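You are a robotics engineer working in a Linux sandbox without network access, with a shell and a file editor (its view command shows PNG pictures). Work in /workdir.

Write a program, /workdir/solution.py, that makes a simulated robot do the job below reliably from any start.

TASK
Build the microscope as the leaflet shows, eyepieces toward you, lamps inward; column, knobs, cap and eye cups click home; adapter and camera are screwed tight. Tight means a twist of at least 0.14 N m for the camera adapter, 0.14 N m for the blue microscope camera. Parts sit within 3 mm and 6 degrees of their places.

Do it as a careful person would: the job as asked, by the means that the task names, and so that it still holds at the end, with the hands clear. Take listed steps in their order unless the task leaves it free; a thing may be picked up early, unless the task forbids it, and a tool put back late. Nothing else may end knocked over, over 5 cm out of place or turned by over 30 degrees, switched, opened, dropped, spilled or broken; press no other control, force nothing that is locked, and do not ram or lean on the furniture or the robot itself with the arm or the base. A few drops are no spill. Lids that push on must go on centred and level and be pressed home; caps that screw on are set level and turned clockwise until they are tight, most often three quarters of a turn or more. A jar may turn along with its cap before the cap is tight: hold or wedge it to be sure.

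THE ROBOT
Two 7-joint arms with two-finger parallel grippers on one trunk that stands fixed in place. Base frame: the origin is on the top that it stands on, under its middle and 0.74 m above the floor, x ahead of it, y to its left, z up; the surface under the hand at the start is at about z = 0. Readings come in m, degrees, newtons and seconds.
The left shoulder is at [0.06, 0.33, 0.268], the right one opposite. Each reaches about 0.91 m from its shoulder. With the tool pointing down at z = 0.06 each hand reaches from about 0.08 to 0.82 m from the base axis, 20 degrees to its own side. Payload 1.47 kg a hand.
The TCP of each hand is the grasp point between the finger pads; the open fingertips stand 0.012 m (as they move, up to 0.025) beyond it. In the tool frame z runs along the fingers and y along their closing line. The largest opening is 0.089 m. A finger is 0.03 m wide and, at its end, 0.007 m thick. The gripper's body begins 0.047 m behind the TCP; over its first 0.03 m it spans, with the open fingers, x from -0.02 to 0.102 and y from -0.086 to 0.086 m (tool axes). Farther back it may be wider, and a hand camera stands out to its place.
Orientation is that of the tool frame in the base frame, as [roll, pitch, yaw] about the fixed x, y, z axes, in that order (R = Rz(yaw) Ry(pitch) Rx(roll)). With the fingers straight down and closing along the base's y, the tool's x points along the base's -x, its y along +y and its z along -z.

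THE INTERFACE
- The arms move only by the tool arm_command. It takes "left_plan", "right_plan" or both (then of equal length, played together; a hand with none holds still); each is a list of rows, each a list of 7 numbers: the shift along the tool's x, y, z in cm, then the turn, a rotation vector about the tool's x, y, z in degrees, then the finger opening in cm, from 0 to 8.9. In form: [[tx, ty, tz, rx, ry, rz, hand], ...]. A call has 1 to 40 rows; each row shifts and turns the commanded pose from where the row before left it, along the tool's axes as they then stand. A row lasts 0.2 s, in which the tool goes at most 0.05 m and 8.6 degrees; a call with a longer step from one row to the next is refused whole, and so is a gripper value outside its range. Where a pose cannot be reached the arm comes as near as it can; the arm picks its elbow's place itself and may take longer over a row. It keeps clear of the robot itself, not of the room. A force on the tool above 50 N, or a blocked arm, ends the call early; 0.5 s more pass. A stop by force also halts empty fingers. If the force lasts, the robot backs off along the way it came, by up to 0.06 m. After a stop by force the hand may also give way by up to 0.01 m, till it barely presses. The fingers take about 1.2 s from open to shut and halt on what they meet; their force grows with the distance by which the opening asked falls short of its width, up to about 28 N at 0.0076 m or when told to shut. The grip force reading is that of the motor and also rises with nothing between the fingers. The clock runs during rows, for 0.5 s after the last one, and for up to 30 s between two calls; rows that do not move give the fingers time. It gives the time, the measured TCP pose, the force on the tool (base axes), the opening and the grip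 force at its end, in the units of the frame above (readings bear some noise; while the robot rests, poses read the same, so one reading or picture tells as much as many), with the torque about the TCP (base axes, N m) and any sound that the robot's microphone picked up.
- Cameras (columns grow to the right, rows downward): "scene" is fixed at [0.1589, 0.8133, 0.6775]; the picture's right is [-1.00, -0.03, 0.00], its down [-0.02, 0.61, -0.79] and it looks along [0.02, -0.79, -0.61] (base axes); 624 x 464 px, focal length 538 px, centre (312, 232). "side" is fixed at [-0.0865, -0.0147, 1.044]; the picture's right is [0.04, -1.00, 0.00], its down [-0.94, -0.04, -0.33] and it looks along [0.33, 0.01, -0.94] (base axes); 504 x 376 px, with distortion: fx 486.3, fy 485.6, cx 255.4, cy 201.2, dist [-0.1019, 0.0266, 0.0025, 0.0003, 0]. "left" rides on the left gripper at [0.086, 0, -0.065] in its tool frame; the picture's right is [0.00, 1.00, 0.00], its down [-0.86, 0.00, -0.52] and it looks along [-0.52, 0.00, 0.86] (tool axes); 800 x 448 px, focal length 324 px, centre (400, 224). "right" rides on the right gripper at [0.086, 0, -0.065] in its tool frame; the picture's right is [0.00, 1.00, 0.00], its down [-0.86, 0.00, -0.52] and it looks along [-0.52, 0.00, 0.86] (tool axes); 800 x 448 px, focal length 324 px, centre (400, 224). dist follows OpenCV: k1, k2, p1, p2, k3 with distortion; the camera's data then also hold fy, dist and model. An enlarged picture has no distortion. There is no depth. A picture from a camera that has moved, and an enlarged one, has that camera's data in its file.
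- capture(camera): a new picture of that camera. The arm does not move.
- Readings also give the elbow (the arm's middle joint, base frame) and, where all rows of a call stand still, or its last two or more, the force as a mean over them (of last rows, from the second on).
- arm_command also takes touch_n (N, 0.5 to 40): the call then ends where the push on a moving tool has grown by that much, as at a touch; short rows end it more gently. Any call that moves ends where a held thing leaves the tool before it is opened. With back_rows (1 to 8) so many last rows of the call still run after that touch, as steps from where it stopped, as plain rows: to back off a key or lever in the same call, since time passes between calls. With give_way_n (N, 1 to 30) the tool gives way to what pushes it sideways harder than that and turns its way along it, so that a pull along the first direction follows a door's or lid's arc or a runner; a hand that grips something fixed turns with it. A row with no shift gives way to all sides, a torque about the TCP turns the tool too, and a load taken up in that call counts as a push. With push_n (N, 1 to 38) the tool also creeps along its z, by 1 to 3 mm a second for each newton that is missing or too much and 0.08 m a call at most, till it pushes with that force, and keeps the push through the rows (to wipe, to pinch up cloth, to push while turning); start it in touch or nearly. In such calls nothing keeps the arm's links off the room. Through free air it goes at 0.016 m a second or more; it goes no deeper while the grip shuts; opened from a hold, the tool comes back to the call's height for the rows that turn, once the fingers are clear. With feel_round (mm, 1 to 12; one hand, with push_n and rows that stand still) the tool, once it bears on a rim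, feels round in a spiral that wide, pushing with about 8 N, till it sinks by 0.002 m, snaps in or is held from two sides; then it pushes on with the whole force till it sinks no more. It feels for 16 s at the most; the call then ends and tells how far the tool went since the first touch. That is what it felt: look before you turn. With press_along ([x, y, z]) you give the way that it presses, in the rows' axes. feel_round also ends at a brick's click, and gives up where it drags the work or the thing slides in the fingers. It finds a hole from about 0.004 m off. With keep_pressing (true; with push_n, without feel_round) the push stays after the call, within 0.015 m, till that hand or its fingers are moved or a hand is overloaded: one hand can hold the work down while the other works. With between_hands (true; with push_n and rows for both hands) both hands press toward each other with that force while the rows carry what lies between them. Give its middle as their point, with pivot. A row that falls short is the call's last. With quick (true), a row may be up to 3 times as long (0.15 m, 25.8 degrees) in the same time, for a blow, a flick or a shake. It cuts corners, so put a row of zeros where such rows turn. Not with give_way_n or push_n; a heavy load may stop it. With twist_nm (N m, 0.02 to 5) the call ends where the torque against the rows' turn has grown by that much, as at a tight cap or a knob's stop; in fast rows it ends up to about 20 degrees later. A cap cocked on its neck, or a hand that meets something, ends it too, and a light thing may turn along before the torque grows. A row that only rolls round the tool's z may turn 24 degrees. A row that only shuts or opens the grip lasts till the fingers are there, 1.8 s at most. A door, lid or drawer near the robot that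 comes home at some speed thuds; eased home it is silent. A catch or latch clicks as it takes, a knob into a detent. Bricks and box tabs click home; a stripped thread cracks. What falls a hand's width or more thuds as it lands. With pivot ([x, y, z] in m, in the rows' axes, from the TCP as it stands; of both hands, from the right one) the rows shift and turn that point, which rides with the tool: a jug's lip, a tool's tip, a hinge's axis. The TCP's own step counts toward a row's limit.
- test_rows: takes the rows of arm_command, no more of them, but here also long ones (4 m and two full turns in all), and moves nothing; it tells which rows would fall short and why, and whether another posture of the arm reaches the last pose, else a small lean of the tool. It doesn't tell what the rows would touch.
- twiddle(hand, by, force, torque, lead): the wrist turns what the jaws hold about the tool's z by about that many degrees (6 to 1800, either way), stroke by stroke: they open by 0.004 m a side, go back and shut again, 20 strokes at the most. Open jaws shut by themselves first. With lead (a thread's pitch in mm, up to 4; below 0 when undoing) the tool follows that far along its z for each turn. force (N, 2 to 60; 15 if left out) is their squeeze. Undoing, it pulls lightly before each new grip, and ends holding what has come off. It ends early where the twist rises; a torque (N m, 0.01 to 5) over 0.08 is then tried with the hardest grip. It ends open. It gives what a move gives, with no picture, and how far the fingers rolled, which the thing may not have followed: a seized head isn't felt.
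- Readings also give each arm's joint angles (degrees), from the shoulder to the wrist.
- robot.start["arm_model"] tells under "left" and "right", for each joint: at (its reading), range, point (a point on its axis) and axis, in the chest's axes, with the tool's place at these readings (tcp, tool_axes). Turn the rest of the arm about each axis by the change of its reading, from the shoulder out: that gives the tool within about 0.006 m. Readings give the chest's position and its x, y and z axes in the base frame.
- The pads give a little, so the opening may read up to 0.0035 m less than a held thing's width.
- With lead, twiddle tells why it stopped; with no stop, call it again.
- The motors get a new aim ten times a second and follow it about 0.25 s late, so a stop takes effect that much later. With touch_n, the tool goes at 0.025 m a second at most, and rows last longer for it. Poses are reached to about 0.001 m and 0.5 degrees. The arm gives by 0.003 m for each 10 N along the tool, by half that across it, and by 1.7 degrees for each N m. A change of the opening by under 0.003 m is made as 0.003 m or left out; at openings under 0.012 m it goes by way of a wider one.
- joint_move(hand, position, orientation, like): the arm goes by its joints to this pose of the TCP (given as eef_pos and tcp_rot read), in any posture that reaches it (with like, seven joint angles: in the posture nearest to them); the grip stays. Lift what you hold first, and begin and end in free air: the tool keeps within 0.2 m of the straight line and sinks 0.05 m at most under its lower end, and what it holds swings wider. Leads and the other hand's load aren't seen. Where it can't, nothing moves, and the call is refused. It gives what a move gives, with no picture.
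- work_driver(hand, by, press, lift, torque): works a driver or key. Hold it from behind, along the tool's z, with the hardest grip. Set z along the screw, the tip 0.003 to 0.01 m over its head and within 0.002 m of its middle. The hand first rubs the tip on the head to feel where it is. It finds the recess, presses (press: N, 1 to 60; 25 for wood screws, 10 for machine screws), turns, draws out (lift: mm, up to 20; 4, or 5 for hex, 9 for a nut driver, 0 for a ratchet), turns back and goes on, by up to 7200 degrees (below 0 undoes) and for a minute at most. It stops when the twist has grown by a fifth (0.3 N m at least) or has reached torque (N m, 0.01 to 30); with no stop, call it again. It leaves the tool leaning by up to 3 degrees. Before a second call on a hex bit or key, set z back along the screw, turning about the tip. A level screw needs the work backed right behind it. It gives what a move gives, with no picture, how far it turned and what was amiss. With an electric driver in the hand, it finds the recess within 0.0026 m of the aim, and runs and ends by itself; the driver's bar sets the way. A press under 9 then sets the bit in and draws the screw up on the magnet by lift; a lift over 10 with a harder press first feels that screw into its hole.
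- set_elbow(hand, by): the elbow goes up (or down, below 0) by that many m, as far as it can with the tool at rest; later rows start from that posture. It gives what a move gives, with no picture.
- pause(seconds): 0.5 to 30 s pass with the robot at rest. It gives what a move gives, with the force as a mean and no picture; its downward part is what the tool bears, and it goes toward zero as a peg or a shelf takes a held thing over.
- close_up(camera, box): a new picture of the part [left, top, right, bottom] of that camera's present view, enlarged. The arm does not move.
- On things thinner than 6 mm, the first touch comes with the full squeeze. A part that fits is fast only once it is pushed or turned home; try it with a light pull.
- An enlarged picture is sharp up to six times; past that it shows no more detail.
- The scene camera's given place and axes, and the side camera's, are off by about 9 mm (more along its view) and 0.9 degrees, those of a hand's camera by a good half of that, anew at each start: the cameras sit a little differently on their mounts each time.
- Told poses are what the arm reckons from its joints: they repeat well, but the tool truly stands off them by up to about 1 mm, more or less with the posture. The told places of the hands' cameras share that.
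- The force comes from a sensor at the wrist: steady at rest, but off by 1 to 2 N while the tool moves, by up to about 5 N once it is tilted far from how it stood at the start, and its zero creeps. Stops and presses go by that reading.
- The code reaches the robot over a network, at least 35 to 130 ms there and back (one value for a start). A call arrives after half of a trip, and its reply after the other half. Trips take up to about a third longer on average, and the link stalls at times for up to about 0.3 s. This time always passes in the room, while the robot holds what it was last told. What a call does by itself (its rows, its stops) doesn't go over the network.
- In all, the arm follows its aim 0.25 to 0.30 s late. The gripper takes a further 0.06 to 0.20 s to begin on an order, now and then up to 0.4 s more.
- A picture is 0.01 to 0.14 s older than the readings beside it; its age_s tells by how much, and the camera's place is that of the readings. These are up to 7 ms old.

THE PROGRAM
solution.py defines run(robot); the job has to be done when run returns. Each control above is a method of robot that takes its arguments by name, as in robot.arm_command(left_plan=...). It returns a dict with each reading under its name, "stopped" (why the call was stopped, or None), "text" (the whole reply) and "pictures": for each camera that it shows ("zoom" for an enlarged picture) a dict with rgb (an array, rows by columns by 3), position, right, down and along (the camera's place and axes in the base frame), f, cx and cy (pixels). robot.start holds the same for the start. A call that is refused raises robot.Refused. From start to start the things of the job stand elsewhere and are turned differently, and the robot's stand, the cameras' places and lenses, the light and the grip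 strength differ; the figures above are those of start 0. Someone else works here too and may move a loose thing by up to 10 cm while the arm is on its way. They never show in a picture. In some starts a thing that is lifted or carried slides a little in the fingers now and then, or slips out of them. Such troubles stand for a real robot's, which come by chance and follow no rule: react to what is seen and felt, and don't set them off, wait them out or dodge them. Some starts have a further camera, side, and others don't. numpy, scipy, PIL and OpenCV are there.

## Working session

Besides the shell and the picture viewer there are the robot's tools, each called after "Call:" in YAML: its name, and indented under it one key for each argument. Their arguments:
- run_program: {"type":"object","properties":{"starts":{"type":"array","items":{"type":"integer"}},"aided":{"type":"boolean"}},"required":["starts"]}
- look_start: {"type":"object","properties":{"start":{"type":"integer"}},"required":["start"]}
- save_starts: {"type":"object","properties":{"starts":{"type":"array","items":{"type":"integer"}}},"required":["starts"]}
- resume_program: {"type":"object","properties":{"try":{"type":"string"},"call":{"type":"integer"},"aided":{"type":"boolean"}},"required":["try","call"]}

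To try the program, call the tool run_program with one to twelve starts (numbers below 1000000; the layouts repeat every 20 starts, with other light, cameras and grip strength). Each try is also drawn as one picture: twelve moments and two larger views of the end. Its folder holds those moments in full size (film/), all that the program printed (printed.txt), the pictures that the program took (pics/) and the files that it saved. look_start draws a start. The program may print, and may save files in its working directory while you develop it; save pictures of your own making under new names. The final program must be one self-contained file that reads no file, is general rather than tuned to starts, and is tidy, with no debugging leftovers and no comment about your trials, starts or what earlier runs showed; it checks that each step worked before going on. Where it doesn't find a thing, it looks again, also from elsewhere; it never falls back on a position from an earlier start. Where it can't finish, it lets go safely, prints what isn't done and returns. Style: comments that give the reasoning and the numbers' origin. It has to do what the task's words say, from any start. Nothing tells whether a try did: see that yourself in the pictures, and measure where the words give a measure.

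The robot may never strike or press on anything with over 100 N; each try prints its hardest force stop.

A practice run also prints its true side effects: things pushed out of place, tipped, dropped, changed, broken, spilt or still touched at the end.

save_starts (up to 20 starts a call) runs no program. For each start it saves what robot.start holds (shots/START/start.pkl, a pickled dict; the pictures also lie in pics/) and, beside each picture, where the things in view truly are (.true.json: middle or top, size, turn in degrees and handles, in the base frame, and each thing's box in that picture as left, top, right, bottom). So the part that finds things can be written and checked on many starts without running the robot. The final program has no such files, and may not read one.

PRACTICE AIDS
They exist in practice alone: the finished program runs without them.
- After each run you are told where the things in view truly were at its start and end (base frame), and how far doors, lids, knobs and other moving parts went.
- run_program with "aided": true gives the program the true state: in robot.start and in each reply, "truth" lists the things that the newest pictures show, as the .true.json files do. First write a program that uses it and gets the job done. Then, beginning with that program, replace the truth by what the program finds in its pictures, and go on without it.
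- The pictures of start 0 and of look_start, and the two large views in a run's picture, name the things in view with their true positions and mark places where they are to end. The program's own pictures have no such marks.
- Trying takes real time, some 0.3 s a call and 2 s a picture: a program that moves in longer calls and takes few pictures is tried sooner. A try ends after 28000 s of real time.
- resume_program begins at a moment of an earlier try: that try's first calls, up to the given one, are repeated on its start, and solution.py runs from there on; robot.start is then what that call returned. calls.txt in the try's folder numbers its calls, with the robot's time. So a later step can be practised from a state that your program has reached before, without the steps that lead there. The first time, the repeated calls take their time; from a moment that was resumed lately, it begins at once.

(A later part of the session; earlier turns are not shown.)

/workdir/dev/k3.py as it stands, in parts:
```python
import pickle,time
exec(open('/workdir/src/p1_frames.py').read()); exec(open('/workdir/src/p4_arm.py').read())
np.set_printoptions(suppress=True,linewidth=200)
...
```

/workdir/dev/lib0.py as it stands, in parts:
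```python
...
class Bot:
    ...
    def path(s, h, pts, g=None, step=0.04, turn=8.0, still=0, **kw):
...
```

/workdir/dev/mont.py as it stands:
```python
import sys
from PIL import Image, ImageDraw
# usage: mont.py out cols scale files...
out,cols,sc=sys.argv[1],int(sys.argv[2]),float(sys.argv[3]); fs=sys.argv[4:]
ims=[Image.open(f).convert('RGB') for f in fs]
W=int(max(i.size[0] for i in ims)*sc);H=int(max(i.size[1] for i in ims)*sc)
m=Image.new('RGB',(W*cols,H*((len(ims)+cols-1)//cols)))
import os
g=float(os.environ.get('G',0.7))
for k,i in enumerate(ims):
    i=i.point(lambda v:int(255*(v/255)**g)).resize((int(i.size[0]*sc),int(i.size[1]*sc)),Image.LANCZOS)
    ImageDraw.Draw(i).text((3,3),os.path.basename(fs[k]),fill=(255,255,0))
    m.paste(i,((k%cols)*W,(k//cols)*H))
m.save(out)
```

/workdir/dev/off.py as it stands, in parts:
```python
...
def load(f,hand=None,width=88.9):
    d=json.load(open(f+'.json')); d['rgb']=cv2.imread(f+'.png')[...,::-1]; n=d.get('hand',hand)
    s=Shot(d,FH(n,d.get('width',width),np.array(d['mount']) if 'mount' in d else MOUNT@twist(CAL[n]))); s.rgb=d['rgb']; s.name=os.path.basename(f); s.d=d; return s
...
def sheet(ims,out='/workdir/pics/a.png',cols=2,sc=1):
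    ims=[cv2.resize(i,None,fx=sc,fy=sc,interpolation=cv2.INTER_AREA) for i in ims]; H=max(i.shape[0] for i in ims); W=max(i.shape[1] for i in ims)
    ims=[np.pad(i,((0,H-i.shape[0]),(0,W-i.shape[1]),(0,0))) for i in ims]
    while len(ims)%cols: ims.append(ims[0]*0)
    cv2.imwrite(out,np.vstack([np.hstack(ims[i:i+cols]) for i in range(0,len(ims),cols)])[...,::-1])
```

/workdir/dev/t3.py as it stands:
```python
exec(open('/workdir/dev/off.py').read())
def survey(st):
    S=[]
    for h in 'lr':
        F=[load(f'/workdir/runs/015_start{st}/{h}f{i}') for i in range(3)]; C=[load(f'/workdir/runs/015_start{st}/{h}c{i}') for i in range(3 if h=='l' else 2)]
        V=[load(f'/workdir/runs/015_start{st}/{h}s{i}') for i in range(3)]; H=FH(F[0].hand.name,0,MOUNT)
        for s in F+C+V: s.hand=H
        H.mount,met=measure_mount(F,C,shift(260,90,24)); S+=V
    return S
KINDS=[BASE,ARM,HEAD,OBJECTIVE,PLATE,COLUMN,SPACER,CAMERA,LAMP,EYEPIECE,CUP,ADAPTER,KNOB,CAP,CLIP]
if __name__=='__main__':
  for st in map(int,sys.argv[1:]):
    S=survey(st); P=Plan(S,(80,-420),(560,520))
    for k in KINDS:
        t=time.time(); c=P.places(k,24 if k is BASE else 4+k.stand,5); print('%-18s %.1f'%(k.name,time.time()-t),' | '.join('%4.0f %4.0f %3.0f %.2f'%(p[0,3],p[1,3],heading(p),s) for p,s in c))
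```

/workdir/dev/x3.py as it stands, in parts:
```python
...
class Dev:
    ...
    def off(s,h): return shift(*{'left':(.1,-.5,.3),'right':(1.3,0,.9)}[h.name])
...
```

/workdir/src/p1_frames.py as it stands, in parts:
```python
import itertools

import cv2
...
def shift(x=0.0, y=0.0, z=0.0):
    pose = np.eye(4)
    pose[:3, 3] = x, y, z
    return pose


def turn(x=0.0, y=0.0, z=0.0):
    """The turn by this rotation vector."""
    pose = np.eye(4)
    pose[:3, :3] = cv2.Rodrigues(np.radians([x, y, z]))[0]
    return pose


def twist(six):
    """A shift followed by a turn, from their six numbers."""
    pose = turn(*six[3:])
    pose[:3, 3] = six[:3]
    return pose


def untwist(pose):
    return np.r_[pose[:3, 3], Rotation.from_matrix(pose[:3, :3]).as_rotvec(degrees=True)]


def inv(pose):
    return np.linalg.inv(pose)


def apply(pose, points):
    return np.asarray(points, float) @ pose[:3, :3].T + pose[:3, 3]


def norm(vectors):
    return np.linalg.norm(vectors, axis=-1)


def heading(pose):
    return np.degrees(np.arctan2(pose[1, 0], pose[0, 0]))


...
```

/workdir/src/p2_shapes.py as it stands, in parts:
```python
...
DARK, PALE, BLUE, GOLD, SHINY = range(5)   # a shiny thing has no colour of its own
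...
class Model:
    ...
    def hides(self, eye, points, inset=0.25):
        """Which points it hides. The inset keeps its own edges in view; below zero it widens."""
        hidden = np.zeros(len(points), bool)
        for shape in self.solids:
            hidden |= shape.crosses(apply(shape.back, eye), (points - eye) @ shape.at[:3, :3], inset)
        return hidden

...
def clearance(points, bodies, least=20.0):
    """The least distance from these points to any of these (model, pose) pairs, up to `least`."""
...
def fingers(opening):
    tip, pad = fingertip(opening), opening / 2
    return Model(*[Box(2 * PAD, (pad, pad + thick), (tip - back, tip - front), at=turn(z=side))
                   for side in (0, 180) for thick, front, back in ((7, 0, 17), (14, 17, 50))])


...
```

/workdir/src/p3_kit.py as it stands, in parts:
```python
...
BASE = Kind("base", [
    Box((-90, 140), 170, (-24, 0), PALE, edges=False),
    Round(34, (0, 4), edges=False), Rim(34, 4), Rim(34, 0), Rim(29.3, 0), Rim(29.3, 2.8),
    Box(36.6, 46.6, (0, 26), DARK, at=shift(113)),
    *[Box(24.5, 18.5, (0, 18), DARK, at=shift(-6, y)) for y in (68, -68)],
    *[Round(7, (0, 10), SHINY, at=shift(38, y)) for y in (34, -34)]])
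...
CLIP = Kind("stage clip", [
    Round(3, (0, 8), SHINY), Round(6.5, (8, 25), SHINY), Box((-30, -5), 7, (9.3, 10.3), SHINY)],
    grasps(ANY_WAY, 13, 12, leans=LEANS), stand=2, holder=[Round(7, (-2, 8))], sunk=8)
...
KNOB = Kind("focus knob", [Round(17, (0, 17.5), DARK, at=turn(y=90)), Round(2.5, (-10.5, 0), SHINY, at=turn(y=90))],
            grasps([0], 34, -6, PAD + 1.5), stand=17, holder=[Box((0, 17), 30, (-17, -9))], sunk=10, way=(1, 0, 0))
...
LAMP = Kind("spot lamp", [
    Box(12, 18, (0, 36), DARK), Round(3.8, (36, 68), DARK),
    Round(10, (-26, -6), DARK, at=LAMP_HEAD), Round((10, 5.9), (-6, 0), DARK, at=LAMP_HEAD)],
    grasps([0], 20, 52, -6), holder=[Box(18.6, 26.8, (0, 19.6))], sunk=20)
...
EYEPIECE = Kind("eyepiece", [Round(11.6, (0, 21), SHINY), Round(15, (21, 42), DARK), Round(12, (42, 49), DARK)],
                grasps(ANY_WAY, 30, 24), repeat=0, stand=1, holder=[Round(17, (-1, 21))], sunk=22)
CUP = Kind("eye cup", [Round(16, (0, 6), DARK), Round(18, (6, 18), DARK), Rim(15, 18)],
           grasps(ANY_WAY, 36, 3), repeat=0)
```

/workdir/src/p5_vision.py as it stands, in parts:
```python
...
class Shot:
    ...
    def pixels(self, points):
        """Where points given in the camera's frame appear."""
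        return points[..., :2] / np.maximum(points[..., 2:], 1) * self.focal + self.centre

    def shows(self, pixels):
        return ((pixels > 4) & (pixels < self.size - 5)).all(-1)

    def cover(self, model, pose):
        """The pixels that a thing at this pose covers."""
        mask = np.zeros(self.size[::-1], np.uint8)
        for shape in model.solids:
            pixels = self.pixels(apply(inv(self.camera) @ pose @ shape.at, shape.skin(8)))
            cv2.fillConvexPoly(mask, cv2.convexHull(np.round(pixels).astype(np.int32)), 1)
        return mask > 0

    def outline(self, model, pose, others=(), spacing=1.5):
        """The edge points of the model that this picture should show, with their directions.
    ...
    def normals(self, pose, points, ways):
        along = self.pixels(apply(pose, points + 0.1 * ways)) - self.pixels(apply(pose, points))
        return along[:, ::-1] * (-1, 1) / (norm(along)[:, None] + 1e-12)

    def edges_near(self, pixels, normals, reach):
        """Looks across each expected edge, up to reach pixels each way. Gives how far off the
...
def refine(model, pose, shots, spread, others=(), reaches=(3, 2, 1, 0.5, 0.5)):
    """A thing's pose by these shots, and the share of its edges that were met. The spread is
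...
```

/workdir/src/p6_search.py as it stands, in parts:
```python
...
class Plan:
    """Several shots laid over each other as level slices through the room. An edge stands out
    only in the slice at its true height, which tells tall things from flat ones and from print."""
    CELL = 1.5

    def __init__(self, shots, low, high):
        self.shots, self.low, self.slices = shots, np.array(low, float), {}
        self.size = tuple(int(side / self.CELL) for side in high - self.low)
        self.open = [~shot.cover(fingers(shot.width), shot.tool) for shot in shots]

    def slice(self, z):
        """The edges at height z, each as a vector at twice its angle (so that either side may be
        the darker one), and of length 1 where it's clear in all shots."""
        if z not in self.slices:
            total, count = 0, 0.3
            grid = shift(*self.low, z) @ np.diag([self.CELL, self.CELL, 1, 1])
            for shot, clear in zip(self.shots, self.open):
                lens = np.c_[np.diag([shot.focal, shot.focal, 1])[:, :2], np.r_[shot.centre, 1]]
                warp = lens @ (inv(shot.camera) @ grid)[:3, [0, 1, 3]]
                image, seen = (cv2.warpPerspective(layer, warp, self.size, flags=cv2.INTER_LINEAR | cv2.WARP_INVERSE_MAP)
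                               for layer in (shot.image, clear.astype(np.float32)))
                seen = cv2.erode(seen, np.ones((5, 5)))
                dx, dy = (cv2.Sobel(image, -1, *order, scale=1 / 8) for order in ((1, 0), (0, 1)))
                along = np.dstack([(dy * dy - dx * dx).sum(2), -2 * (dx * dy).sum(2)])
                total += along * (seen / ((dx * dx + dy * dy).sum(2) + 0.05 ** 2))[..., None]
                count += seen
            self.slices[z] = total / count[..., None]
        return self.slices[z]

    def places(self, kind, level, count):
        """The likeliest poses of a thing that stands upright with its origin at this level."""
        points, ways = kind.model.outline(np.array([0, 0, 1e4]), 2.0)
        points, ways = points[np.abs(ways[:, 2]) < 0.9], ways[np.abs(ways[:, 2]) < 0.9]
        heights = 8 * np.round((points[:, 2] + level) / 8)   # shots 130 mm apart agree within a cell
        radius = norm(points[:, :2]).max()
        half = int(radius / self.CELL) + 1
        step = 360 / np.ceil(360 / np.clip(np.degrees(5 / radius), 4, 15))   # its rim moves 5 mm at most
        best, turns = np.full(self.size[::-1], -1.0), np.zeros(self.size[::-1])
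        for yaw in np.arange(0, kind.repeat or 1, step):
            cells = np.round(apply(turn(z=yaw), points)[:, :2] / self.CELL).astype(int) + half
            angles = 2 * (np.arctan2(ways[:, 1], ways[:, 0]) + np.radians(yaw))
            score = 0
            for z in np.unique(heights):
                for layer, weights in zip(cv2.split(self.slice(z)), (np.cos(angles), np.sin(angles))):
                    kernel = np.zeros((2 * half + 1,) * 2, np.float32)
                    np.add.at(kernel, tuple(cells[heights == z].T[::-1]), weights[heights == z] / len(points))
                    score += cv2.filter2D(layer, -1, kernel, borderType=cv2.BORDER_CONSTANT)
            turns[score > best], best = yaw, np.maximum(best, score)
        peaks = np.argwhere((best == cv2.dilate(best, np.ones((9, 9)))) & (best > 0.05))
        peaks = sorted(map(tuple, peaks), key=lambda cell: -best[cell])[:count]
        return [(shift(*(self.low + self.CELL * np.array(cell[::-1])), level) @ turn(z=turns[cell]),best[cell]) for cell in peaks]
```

```bash
cd /workdir; python3 - <<'E'
s=open('/workdir/src/p6_search.py').read()
i=s.index("    def places(")
s=s[:i]+'''    def places(self, kind, level, taken, count):
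        """The likeliest poses of a thing that stands upright with its origin at this level,
        apart from those inside the (model, pose) pairs that are taken."""
        points, ways = kind.model.outline(np.array([0, 0, 1e4]), 2.0)
        level_edges = np.flatnonzero(np.abs(ways[:, 2]) < 0.9)
        points, ways = (values[level_edges[::len(level_edges) // 120 + 1]] for values in (points, ways))
        heights = 8 * np.round((points[:, 2] + level) / 8)   # shots 130 mm apart agree within a cell
        step = 360 / np.ceil(360 / min(np.degrees(5 / norm(points[:, :2]).max()), 15))   # its rim moves 5 mm at most
        best, turns = np.full(self.size[::-1], -1, np.float32), np.zeros(self.size[::-1])
        for yaw in np.arange(0, kind.repeat or 1, step):
            cells = np.round(apply(turn(z=yaw), points)[:, :2] / self.CELL).astype(int) + self.BORDER
            angles = 2 * (np.arctan2(ways[:, 1], ways[:, 0]) + np.radians(yaw))
            score = np.zeros_like(best)
            for (x, y), z, angle in zip(cells, heights, angles):
                for layer, weight in zip(self.slice(z), (np.cos(angle), np.sin(angle))):
                    cv2.scaleAdd(layer[y:y + self.size[1], x:x + self.size[0]], weight / len(points), score, score)
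            turns[score > best], best = yaw, np.maximum(best, score)
        peaks = np.argwhere((best == cv2.dilate(best, np.ones((9, 9)))) & (best > 0.12))
        poses = (shift(*(self.low + self.CELL * cell[::-1]), level) @ turn(z=turns[tuple(cell)])
                 for cell in peaks[np.argsort(-best[tuple(peaks.T)])])
        skin = kind.model.skin(5)
        return list(itertools.islice((pose for pose in poses if clearance(apply(pose, skin), taken) > -4), count))
'''
s=s.replace("    CELL = 1.5\n","    CELL, BORDER = 1.5, 100   # the border, in cells, is as wide as the largest thing reaches\n")
s=s.replace("            self.slices[z] = total / count[..., None]\n","            self.slices[z] = [np.pad(layer / count, self.BORDER) for layer in cv2.split(total)]\n")
open('/workdir/src/p6_search.py','w').write(s)
E
cat > dev/t4.py <<'E'
from t3 import *
def tones(model,pose,shots):
    o={}
    for s in shots:
        eye=(inv(pose)@s.camera)[:3,3]
        for sh in model.solids:
            if sh.tone in(None,SHINY): continue
            P=apply(sh.at,sh.skin(3)); P=P[~model.hides(eye,P)]; u=s.pixels(apply(inv(s.camera)@pose,P)); u=u[s.shows(u)].round().astype(int)
            if len(u): o.setdefault(sh.tone,[]).append(s.image[u[:,1],u[:,0]]-s.white)
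    return {k:np.median(np.vstack(v),0) for k,v in o.items()}
for st in map(int,sys.argv[1:]):
    S=survey(st); P=Plan(S,(80,-420),(560,520)); taken=[]
    for s in S:
        px=s.image[::4,::4].reshape(-1,3); L=px.mean(1); s.white=px[(L>np.percentile(L,75))&(L<np.percentile(L,95))].mean(0)
    print(np.array([s.white for s in S]).ravel())
    for k in KINDS:
        t=time.time(); c=P.places(k,24 if k is BASE else 4+k.stand,taken,6); t1=time.time()-t; R=[]
        for p in c:
            q,met=refine(k.model,p,S,(3,3,1,.01,.01,5 if k.repeat else .01),taken,(3,2,1.5)); R.append((met,q))
        o=sorted(range(len(R)),key=lambda i:-R[i][0])[:3]
        print('%-12s %.1f %.1f'%(k.name[-12:],t1,time.time()-t-t1),' | '.join('#%d %4.0f %4.0f %3.0f %.2f'%(i,R[i][1][0,3],R[i][1][1,3],heading(R[i][1]),R[i][0]) for i in o),tones(k.model,R[o[0]][1],S))
        taken+=[(k.model,R[i][1]) for i in o[:2 if k in(LAMP,EYEPIECE,CUP,KNOB,CLIP) else 1]]
E
cd dev; python3 t4.py 1 8
```

```text
[5.15 5.16 5.12 5.21 5.21 5.15 5.21 5.21 5.15 5.23 5.21 5.16 5.2  5.18 5.14 5.32 5.3  5.26]
base         3.2 0.9 #0  260   91  -0 0.65 | #1  291  317  -3 0.27 | #4  380  -41  91 0.22 {1: array([-0.01, -0.03, -0.05], dtype=float32), 0: array([-0.87, -0.88, -0.9 ], dtype=float32)}
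focus arm    3.0 0.8 #0  402  314  -0 0.56 | #5  201  385 142 0.27 | #4  271  310 -176 0.26 {1: array([-0.42, -0.39, -0.36], dtype=float32)}
roscope head 2.6 1.1 #0  391 -176   0 0.61 | #3  400 -192  51 0.32 | #5  425 -193 127 0.30 {1: array([-0.35, -0.34, -0.34], dtype=float32), 0: array([-1.02, -1.  , -0.99], dtype=float32)}
jective lens 0.0 0.5 #0  381  -49   0 0.68 | #1  366 -267  -0 0.28 | #5  224  515  -0 0.24 {0: array([-1.31, -1.22, -1.14], dtype=float32)}
stage plate  0.2 0.4 #0  211  249   0 0.75 | #4  376 -276   0 0.36 | #2  216 -298   0 0.35 {0: array([-1.1 , -1.08, -1.03], dtype=float32)}
column       0.3 0.4 #1  370  402   1 0.65 | #4  259   -4  90 0.29 | #3  445 -270   1 0.28 {}
eight spacer 0.2 0.4 #0  283  239  15 0.71 | #1  363 -268 161 0.52 | #2  300 -284 104 0.25 {0: array([-1.42, -1.29, -1.18], dtype=float32)}
scope camera 0.1 0.4 #0  361 -266  71 0.67 | #5  208 -146  44 0.30 | #3  362  222  88 0.27 {2: array([-1.41, -1.04, -0.55], dtype=float32)}
spot lamp    0.4 0.6 #0  273 -213  88 0.63 | #1  273 -148  89 0.60 | #4  502 -276 179 0.53 {0: array([-1.35, -1.2 , -1.06], dtype=float32)}
eyepiece     0.0 0.5 #1  199 -213   0 0.64 | #0  198 -147   0 0.63 | #4  223 -280  -0 0.41 {0: array([-1.31, -1.16, -1.05], dtype=float32)}
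eye cup      0.1 0.6 #1  297 -283   0 0.70 | #0  217 -287   0 0.68 | #4  256  -68   0 0.46 {0: array([-1.37, -1.25, -1.12], dtype=float32)}
mera adapter 0.0 0.6 #0  313  -47   0 0.79 | #1  192  -69  -0 0.48 | #2  264  -69  -0 0.36 {3: array([-0.25, -0.42, -0.92], dtype=float32)}
focus knob   0.3 0.5 #4  217  -15  91 0.26 | #0  204  -15  89 0.24 | #3  331  -16  89 0.22 {0: array([-0.26, -0.25, -0.24], dtype=float32)}
column cap   0.1 0.5 #0  364  221  -2 0.78 | #3  495 -143   1 0.60 | #5  501   17  91 0.56 {0: array([-1.25, -1.19, -1.16], dtype=float32)}
stage clip   0.5 0.6 #1  215  390  -1 0.82 | #0  215  336   0 0.81 | #2  494 -199 -112 0.54 {}
[5.12 5.24 5.3  5.06 5.16 5.21 5.17 5.27 5.31 5.24 5.23 5.2  5.23 5.23 5.21 5.35 5.35 5.32]
base         2.9 0.8 #0  260   90  -0 0.59 | #2  394  -79  75 0.22 | #1  290  311   7 0.20 {1: array([ 0.01, -0.01, -0.03], dtype=float32), 0: array([-0.86, -0.88, -0.89], dtype=float32)}
focus arm    2.4 0.7 #0  402  315  -0 0.49 | #4  299  201 -85 0.25 | #5  378  245 -38 0.24 {1: array([-0.37, -0.34, -0.32], dtype=float32)}
roscope head 2.4 1.1 #0  390 -178   0 0.56 | #2  432 -180 175 0.37 | #1  397 -162 -47 0.30 {1: array([-0.3 , -0.29, -0.3 ], dtype=float32), 0: array([-1.  , -0.97, -0.94], dtype=float32)}
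jective lens 0.0 0.4 #0  388  -77   0 0.68 | #1  387 -276  -0 0.36 | #4  214 -263   0 0.23 {0: array([-1.29, -1.21, -1.12], dtype=float32)}
stage plate  0.1 0.3 #0  211  249   0 0.84 | #3  403 -290  -0 0.45 | #2  303  226   0 0.33 {0: array([-1.07, -1.05, -1.  ], dtype=float32)}
column       0.3 0.6 #1  372  402   8 0.33 | #5  264   -5  90 0.26 | #4  310  486  91 0.22 {}
eight spacer 0.3 0.6 #0  297  225   5 0.65 | #1  391 -283 176 0.64 | #3  202 -154  55 0.33 {0: array([-1.28, -1.19, -1.13], dtype=float32)}
scope camera 0.2 0.6 #0  389 -281  87 0.71 | #5  477   83  -1 0.53 | #4  208 -148  42 0.32 {2: array([-1.42, -1.  , -0.52], dtype=float32)}
spot lamp    0.5 0.8 #0  271 -215  91 0.57 | #1  271 -149  92 0.55 | #4  485 -262 -178 0.44 {0: array([-1.29, -1.14, -1.  ], dtype=float32)}
eyepiece     0.0 0.8 #1  197 -214   0 0.66 | #0  198 -148   0 0.60 | #2  320  -73   0 0.40 {0: array([-1.24, -1.1 , -0.97], dtype=float32)}
eye cup      0.2 0.5 #1  202 -278   0 0.63 | #0  291 -287   0 0.62 | #5  189  -71  -0 0.43 {0: array([-1.5 , -1.36, -1.24], dtype=float32)}
mera adapter 0.0 0.6 #0  320  -74   0 0.71 | #5  501 -269  -0 0.42 | #1  191  -70   0 0.40 {3: array([-0.24, -0.43, -0.87], dtype=float32)}
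focus knob   0.3 0.7 #2  453  -40 -177 0.27 | #1  198  -17  89 0.26 | #5  346  -84  -8 0.26 {0: array([-0.38, -0.37, -0.35], dtype=float32)}
column cap   0.2 0.6 #0  374  245  22 0.74 | #5  490 -309  85 0.46 | #2  491 -276  -1 0.39 {0: array([-1.27, -1.22, -1.19], dtype=float32)}
stage clip   0.5 0.6 #0  215  336   1 0.79 | #1  214  391  -2 0.68 | #3  470 -142 -94 0.58 {}
```

```bash
cd /workdir; cat > dev/dims.py <<'E'
"""parametric model fit: build(p) -> list of (Model, pose) for a group; ICP with fixed masks"""
exec(open('/workdir/dev/off.py').read())
SP=1.0137
def raw(model,eye):
    P=[];W=[]
    for sh in model.shapes:
        if sh.edges:
            e=sh.outline(apply(sh.back,eye),SP); P.append(apply(sh.at,e[:,:3])); W.append(e[:,3:]@sh.at[:3,:3].T)
    return np.vstack(P),np.vstack(W)
def solve(build,par,poses,views,reaches=(2.5,1.5,1,.6,.4,.4),prior=1.5,fixed=(),quiet=False):
    """build(par)->Model; poses: {name:(pose,spread6)}; views: [(shot,posename,others)]"""
    keys=[k for k in par if k not in fixed]; names=list(poses); x=np.zeros(len(keys)+6*len(names))
    sd=np.r_[np.full(len(keys),prior),np.concatenate([poses[n][1] for n in names])]
    def un(x):
        p=dict(par); p.update({k:par[k]+x[i] for i,k in enumerate(keys)})
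        return p,{n:poses[n][0]@twist(x[len(keys)+6*i:][:6]) for i,n in enumerate(names)}
    for reach in reaches:
        p,T=un(x); m=build(p); Ms=[build(un(x+1e-4*np.eye(len(x))[i])[0]) for i in range(len(keys))]; J=[];R=[];Wt=[]
        for s,n,others in views:
            q=inv(s.camera)@T[n]; eye=inv(q)[:3,3]; P,W=raw(m,eye); u=s.pixels(apply(q,P)); ok=s.shows(u)&~m.hides(eye,P)
            for o,pl in [*others,(fingers(s.width),s.tool)]:
                b=inv(pl)@s.camera; ok&=~o.hides(b[:3,3],apply(b@q,P),-.7)
            if ok.sum()<5: continue
            sc=s.focal/np.median(apply(q,P[ok])[:,2]); N=s.normals(q,P[ok],W[ok]); off,st=s.edges_near(u[ok],N,reach*sc); j=np.zeros((ok.sum(),len(x)))
            for i,mi in enumerate(Ms):
                Pi=raw(mi,eye)[0]
                if len(Pi)==len(P): j[:,i]=((s.pixels(apply(q,Pi[ok]))-u[ok])*N).sum(1)/sc/1e-4
            k=len(keys)+6*names.index(n)
            for i in range(6): j[:,k+i]=((s.pixels(apply(q@twist(1e-3*np.eye(6)[i]),P[ok]))-u[ok])*N).sum(1)/sc/1e-3
            J.append(j);R.append(-off/sc);Wt.append(st*.1/.15**2)
        J,R,Wt=map(np.concatenate,(J,R,Wt)); d=np.zeros(len(x))
        for _ in range(15):
            w=Wt/(1+((R+J@d)/(reach/4))**2); H=J.T*w@J+np.diag(sd**-2.); d=-np.linalg.solve(H,J.T*w@R+x/sd**2)
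        x=x+d
    p,T=un(x); e=np.sqrt(np.diag(np.linalg.inv(H)))
    print(' '.join('%s=%.2f(%.2f)'%(k,p[k],e[i]) for i,k in enumerate(keys)),' met %.2f'%np.mean((Wt>0)&(np.abs(R+J@d)<.3)))
    if not quiet:
        for n in names: print('  ',n,untwist(T[n]))
    return p,T
def zooms005(P,maxd=330):
    o=[]
    for f in sorted(glob.glob('/workdir/runs/005_start0/v*_*.png')):
        d=json.load(open(f[:-4]+'.json')); s=load(f[:-4],'left' if int(os.path.basename(f)[1:3])<LR else 'right'); q=apply(inv(s.camera),P); u=s.pixels(q)
        if q[2]<maxd and (u>30).all() and (u<s.size-30).all(): o.append(s)
    return o
E
cat runs/005_start0/v04_0.json; cat runs/005_start0/calls.txt | cut -c1-70 | grep -v arm_comm | awk 'NR%4==0' | head -20
G=0.6 python3 dev/mont.py pics/a.png 3 0.66 runs/012_start0/arm_{a,b,d,e}.png runs/013_start0/{knobA_d,knobA_e,obj_a,obj_d,obj_e,head_a,head_b,head_d,head_e,adapter_d,adapter_t}.png
```

```text
{"position": [0.2881, 0.3105, 0.35], "right": [0.0007, 1.0, -0.0026], "down": [1.0, -0.0007, 0.0048], "along": [0.0048, -0.0026, -1.0], "f": 1591.5, "cx": 377.9, "cy": -176.0, "age_s": 0.028}6 5.5 s capture
11 9.9 s close_up
16 15.5 s close_up
22 21.5 s close_up
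27 24.8 s close_up
31 26.5 s close_up
36 30.9 s close_up
42 36.9 s close_up
46 38.8 s close_up
51 42.4 s close_up
55 44.1 s close_up
60 48.7 s close_up
64 50.5 s close_up
69 55.0 s close_up
73 56.9 s close_up
```

View /workdir/pics/a.png

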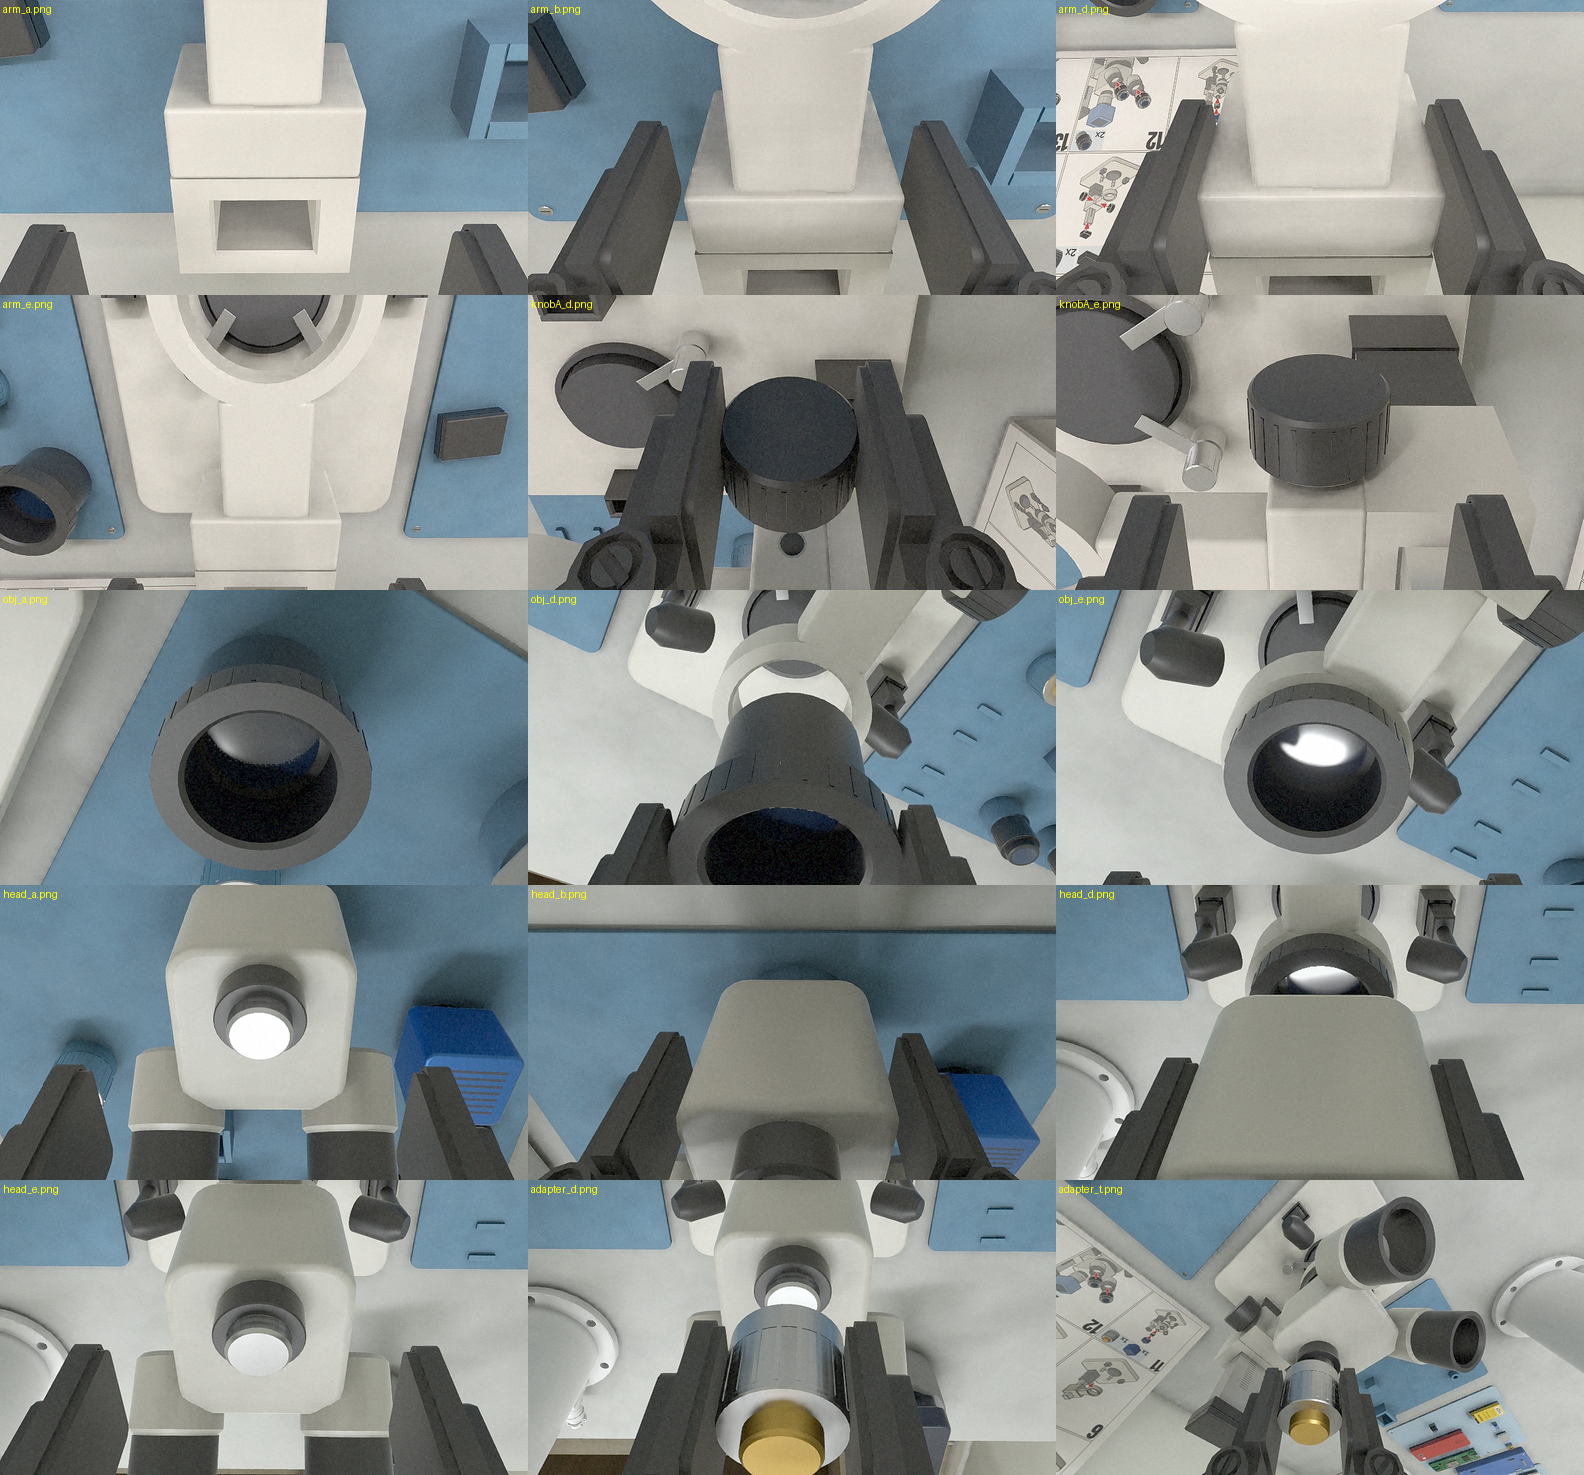

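```bash
cd /workdir; grep -n "shots\|views\|for " runs/005_start0/solution.py | tail -12 | cut -c1-420; G=0.6 python3 dev/mont.py pics/a.png 7 0.29 runs/005_start0/v0[4-9]_*.png runs/005_start0/v10_*.png
```

```text
15:        s.grip = {h: min(8.9, round(s.last[h + '_gripper_width'] * 100, 1)) for h in ('left', 'right')}
17:        s.aim = {h: (s.pos(h), s.rot(h)) for h in ('left', 'right')}
24:        extra = [x for x in l['text'].split('\n') if not x.startswith(('clock', 'left_', 'right_', 'chest'))]
30:        for i in range(n):
33:        return [[float(v) for v in r] for r in out]
35:        for i in range(0, len(rows), 40):
38:            for r in rows[i:i + 40]:
49:        for q in pts:
63:        json.dump({k: (v.tolist() if hasattr(v, 'tolist') else v) for k, v in pic.items() if k != 'rgb'}, open(name + '.json', 'w'))
69:        r = s.r.close_up(camera=cam, box=[int(round(v)) for v in box]); pic = r['pictures']['zoom']
95:        for i,(P,size) in enumerate(zs): zoom_at(b,h,P,size,f'v{k:02d}_{i}',pic)
```

View /workdir/pics/a.png

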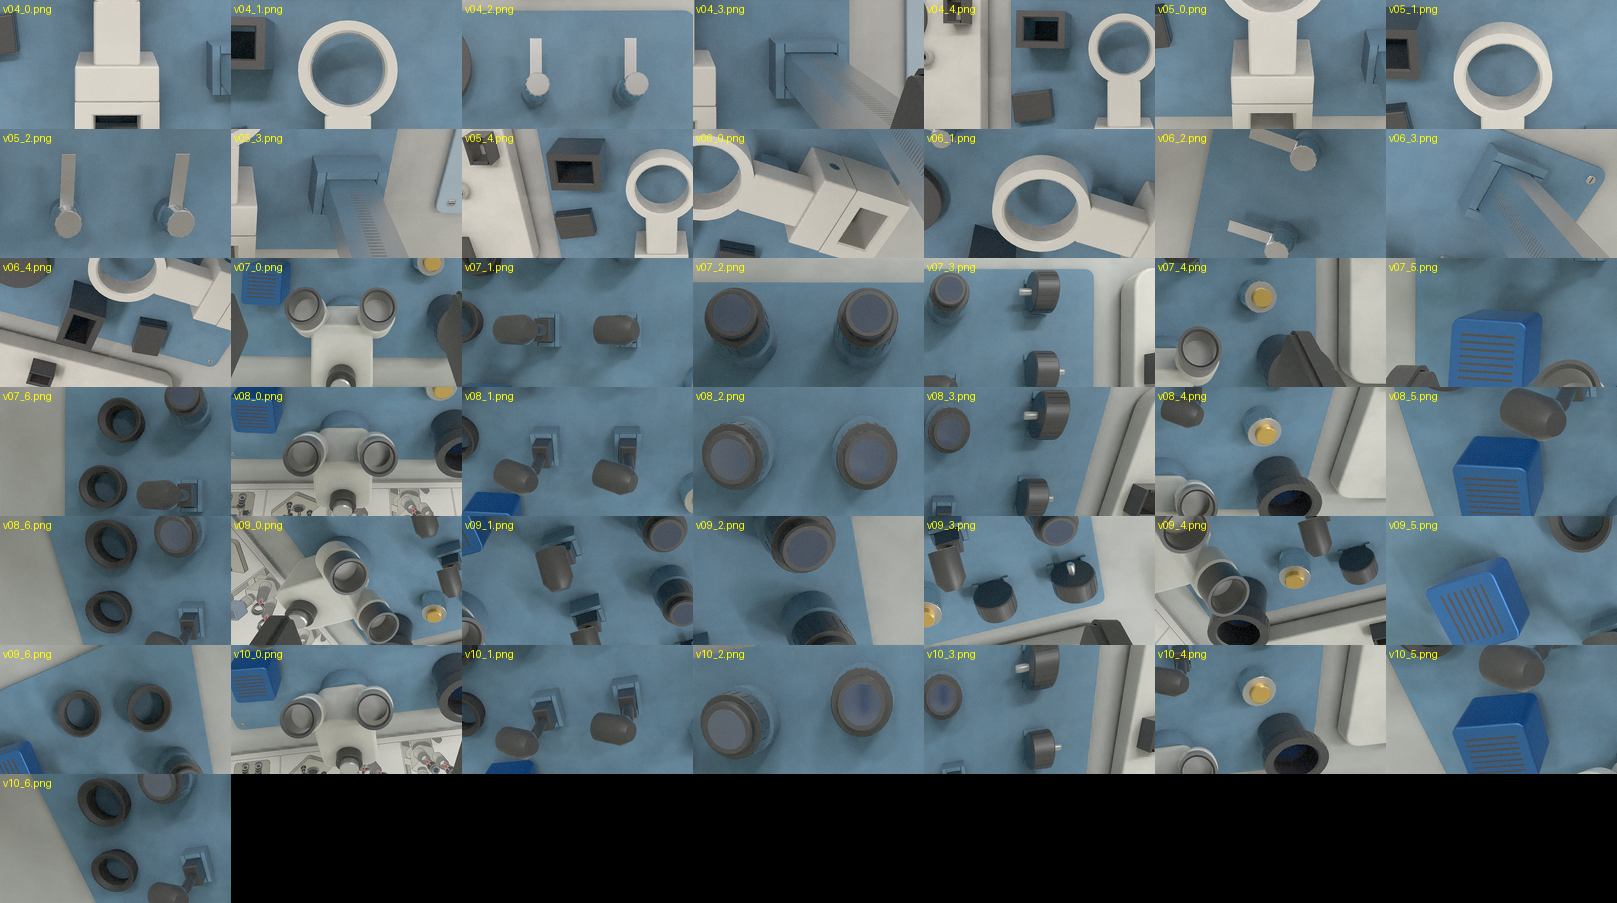

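```bash
cd /workdir; python3 - <<'E'
s=open('/workdir/src/p5_vision.py').read()
s=s.replace('''    def cover(self, model, pose):''','''    @functools.cached_property
    def tones(self):
        """For each tone, the pixels that have it. The table, which fills much of any wide
        picture, tells what white is in this light; the trays are blue and have no tone."""
        light = self.image.mean(2)
        low, high = np.percentile(light, (75, 95))
        red, green, blue = cv2.split(self.image - self.image[(light >= low) & (light <= high)].mean(0))
        neutral = np.abs(blue - red) < 0.3
        return {DARK: neutral & (green < -0.75), PALE: neutral & (green > -0.75),
                BLUE: blue - green > 0.36, GOLD: red - blue > 0.3}

    def cover(self, model, pose):''')
open('/workdir/src/p5_vision.py','w').write(s)
s=open('/workdir/src/p1_frames.py').read()
s=s.replace("import itertools\n","import functools\nimport itertools\n",1); open('/workdir/src/p1_frames.py','w').write(s)
E
cat > dev/t5.py <<'E'
exec(open('/workdir/dev/off.py').read())
ims=[]
for st,n in((0,'rs1'),(1,'rs0'),(3,'ls1'),(8,'rs1'),(14,'rs2'),(18,'ls0')):
    s=load(f'/workdir/runs/015_start{st}/{n}'); im=np.zeros_like(s.rgb)+np.uint8((0,120,0))
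    for k,c in((DARK,(0,0,0)),(PALE,(255,255,255)),(BLUE,(0,0,255)),(GOLD,(255,200,0))): im[s.tones[k]]=c
    ims.append(im)
sheet(ims,cols=2,sc=.9)
E
python3 dev/t5.py
```

```text
(no output)
```

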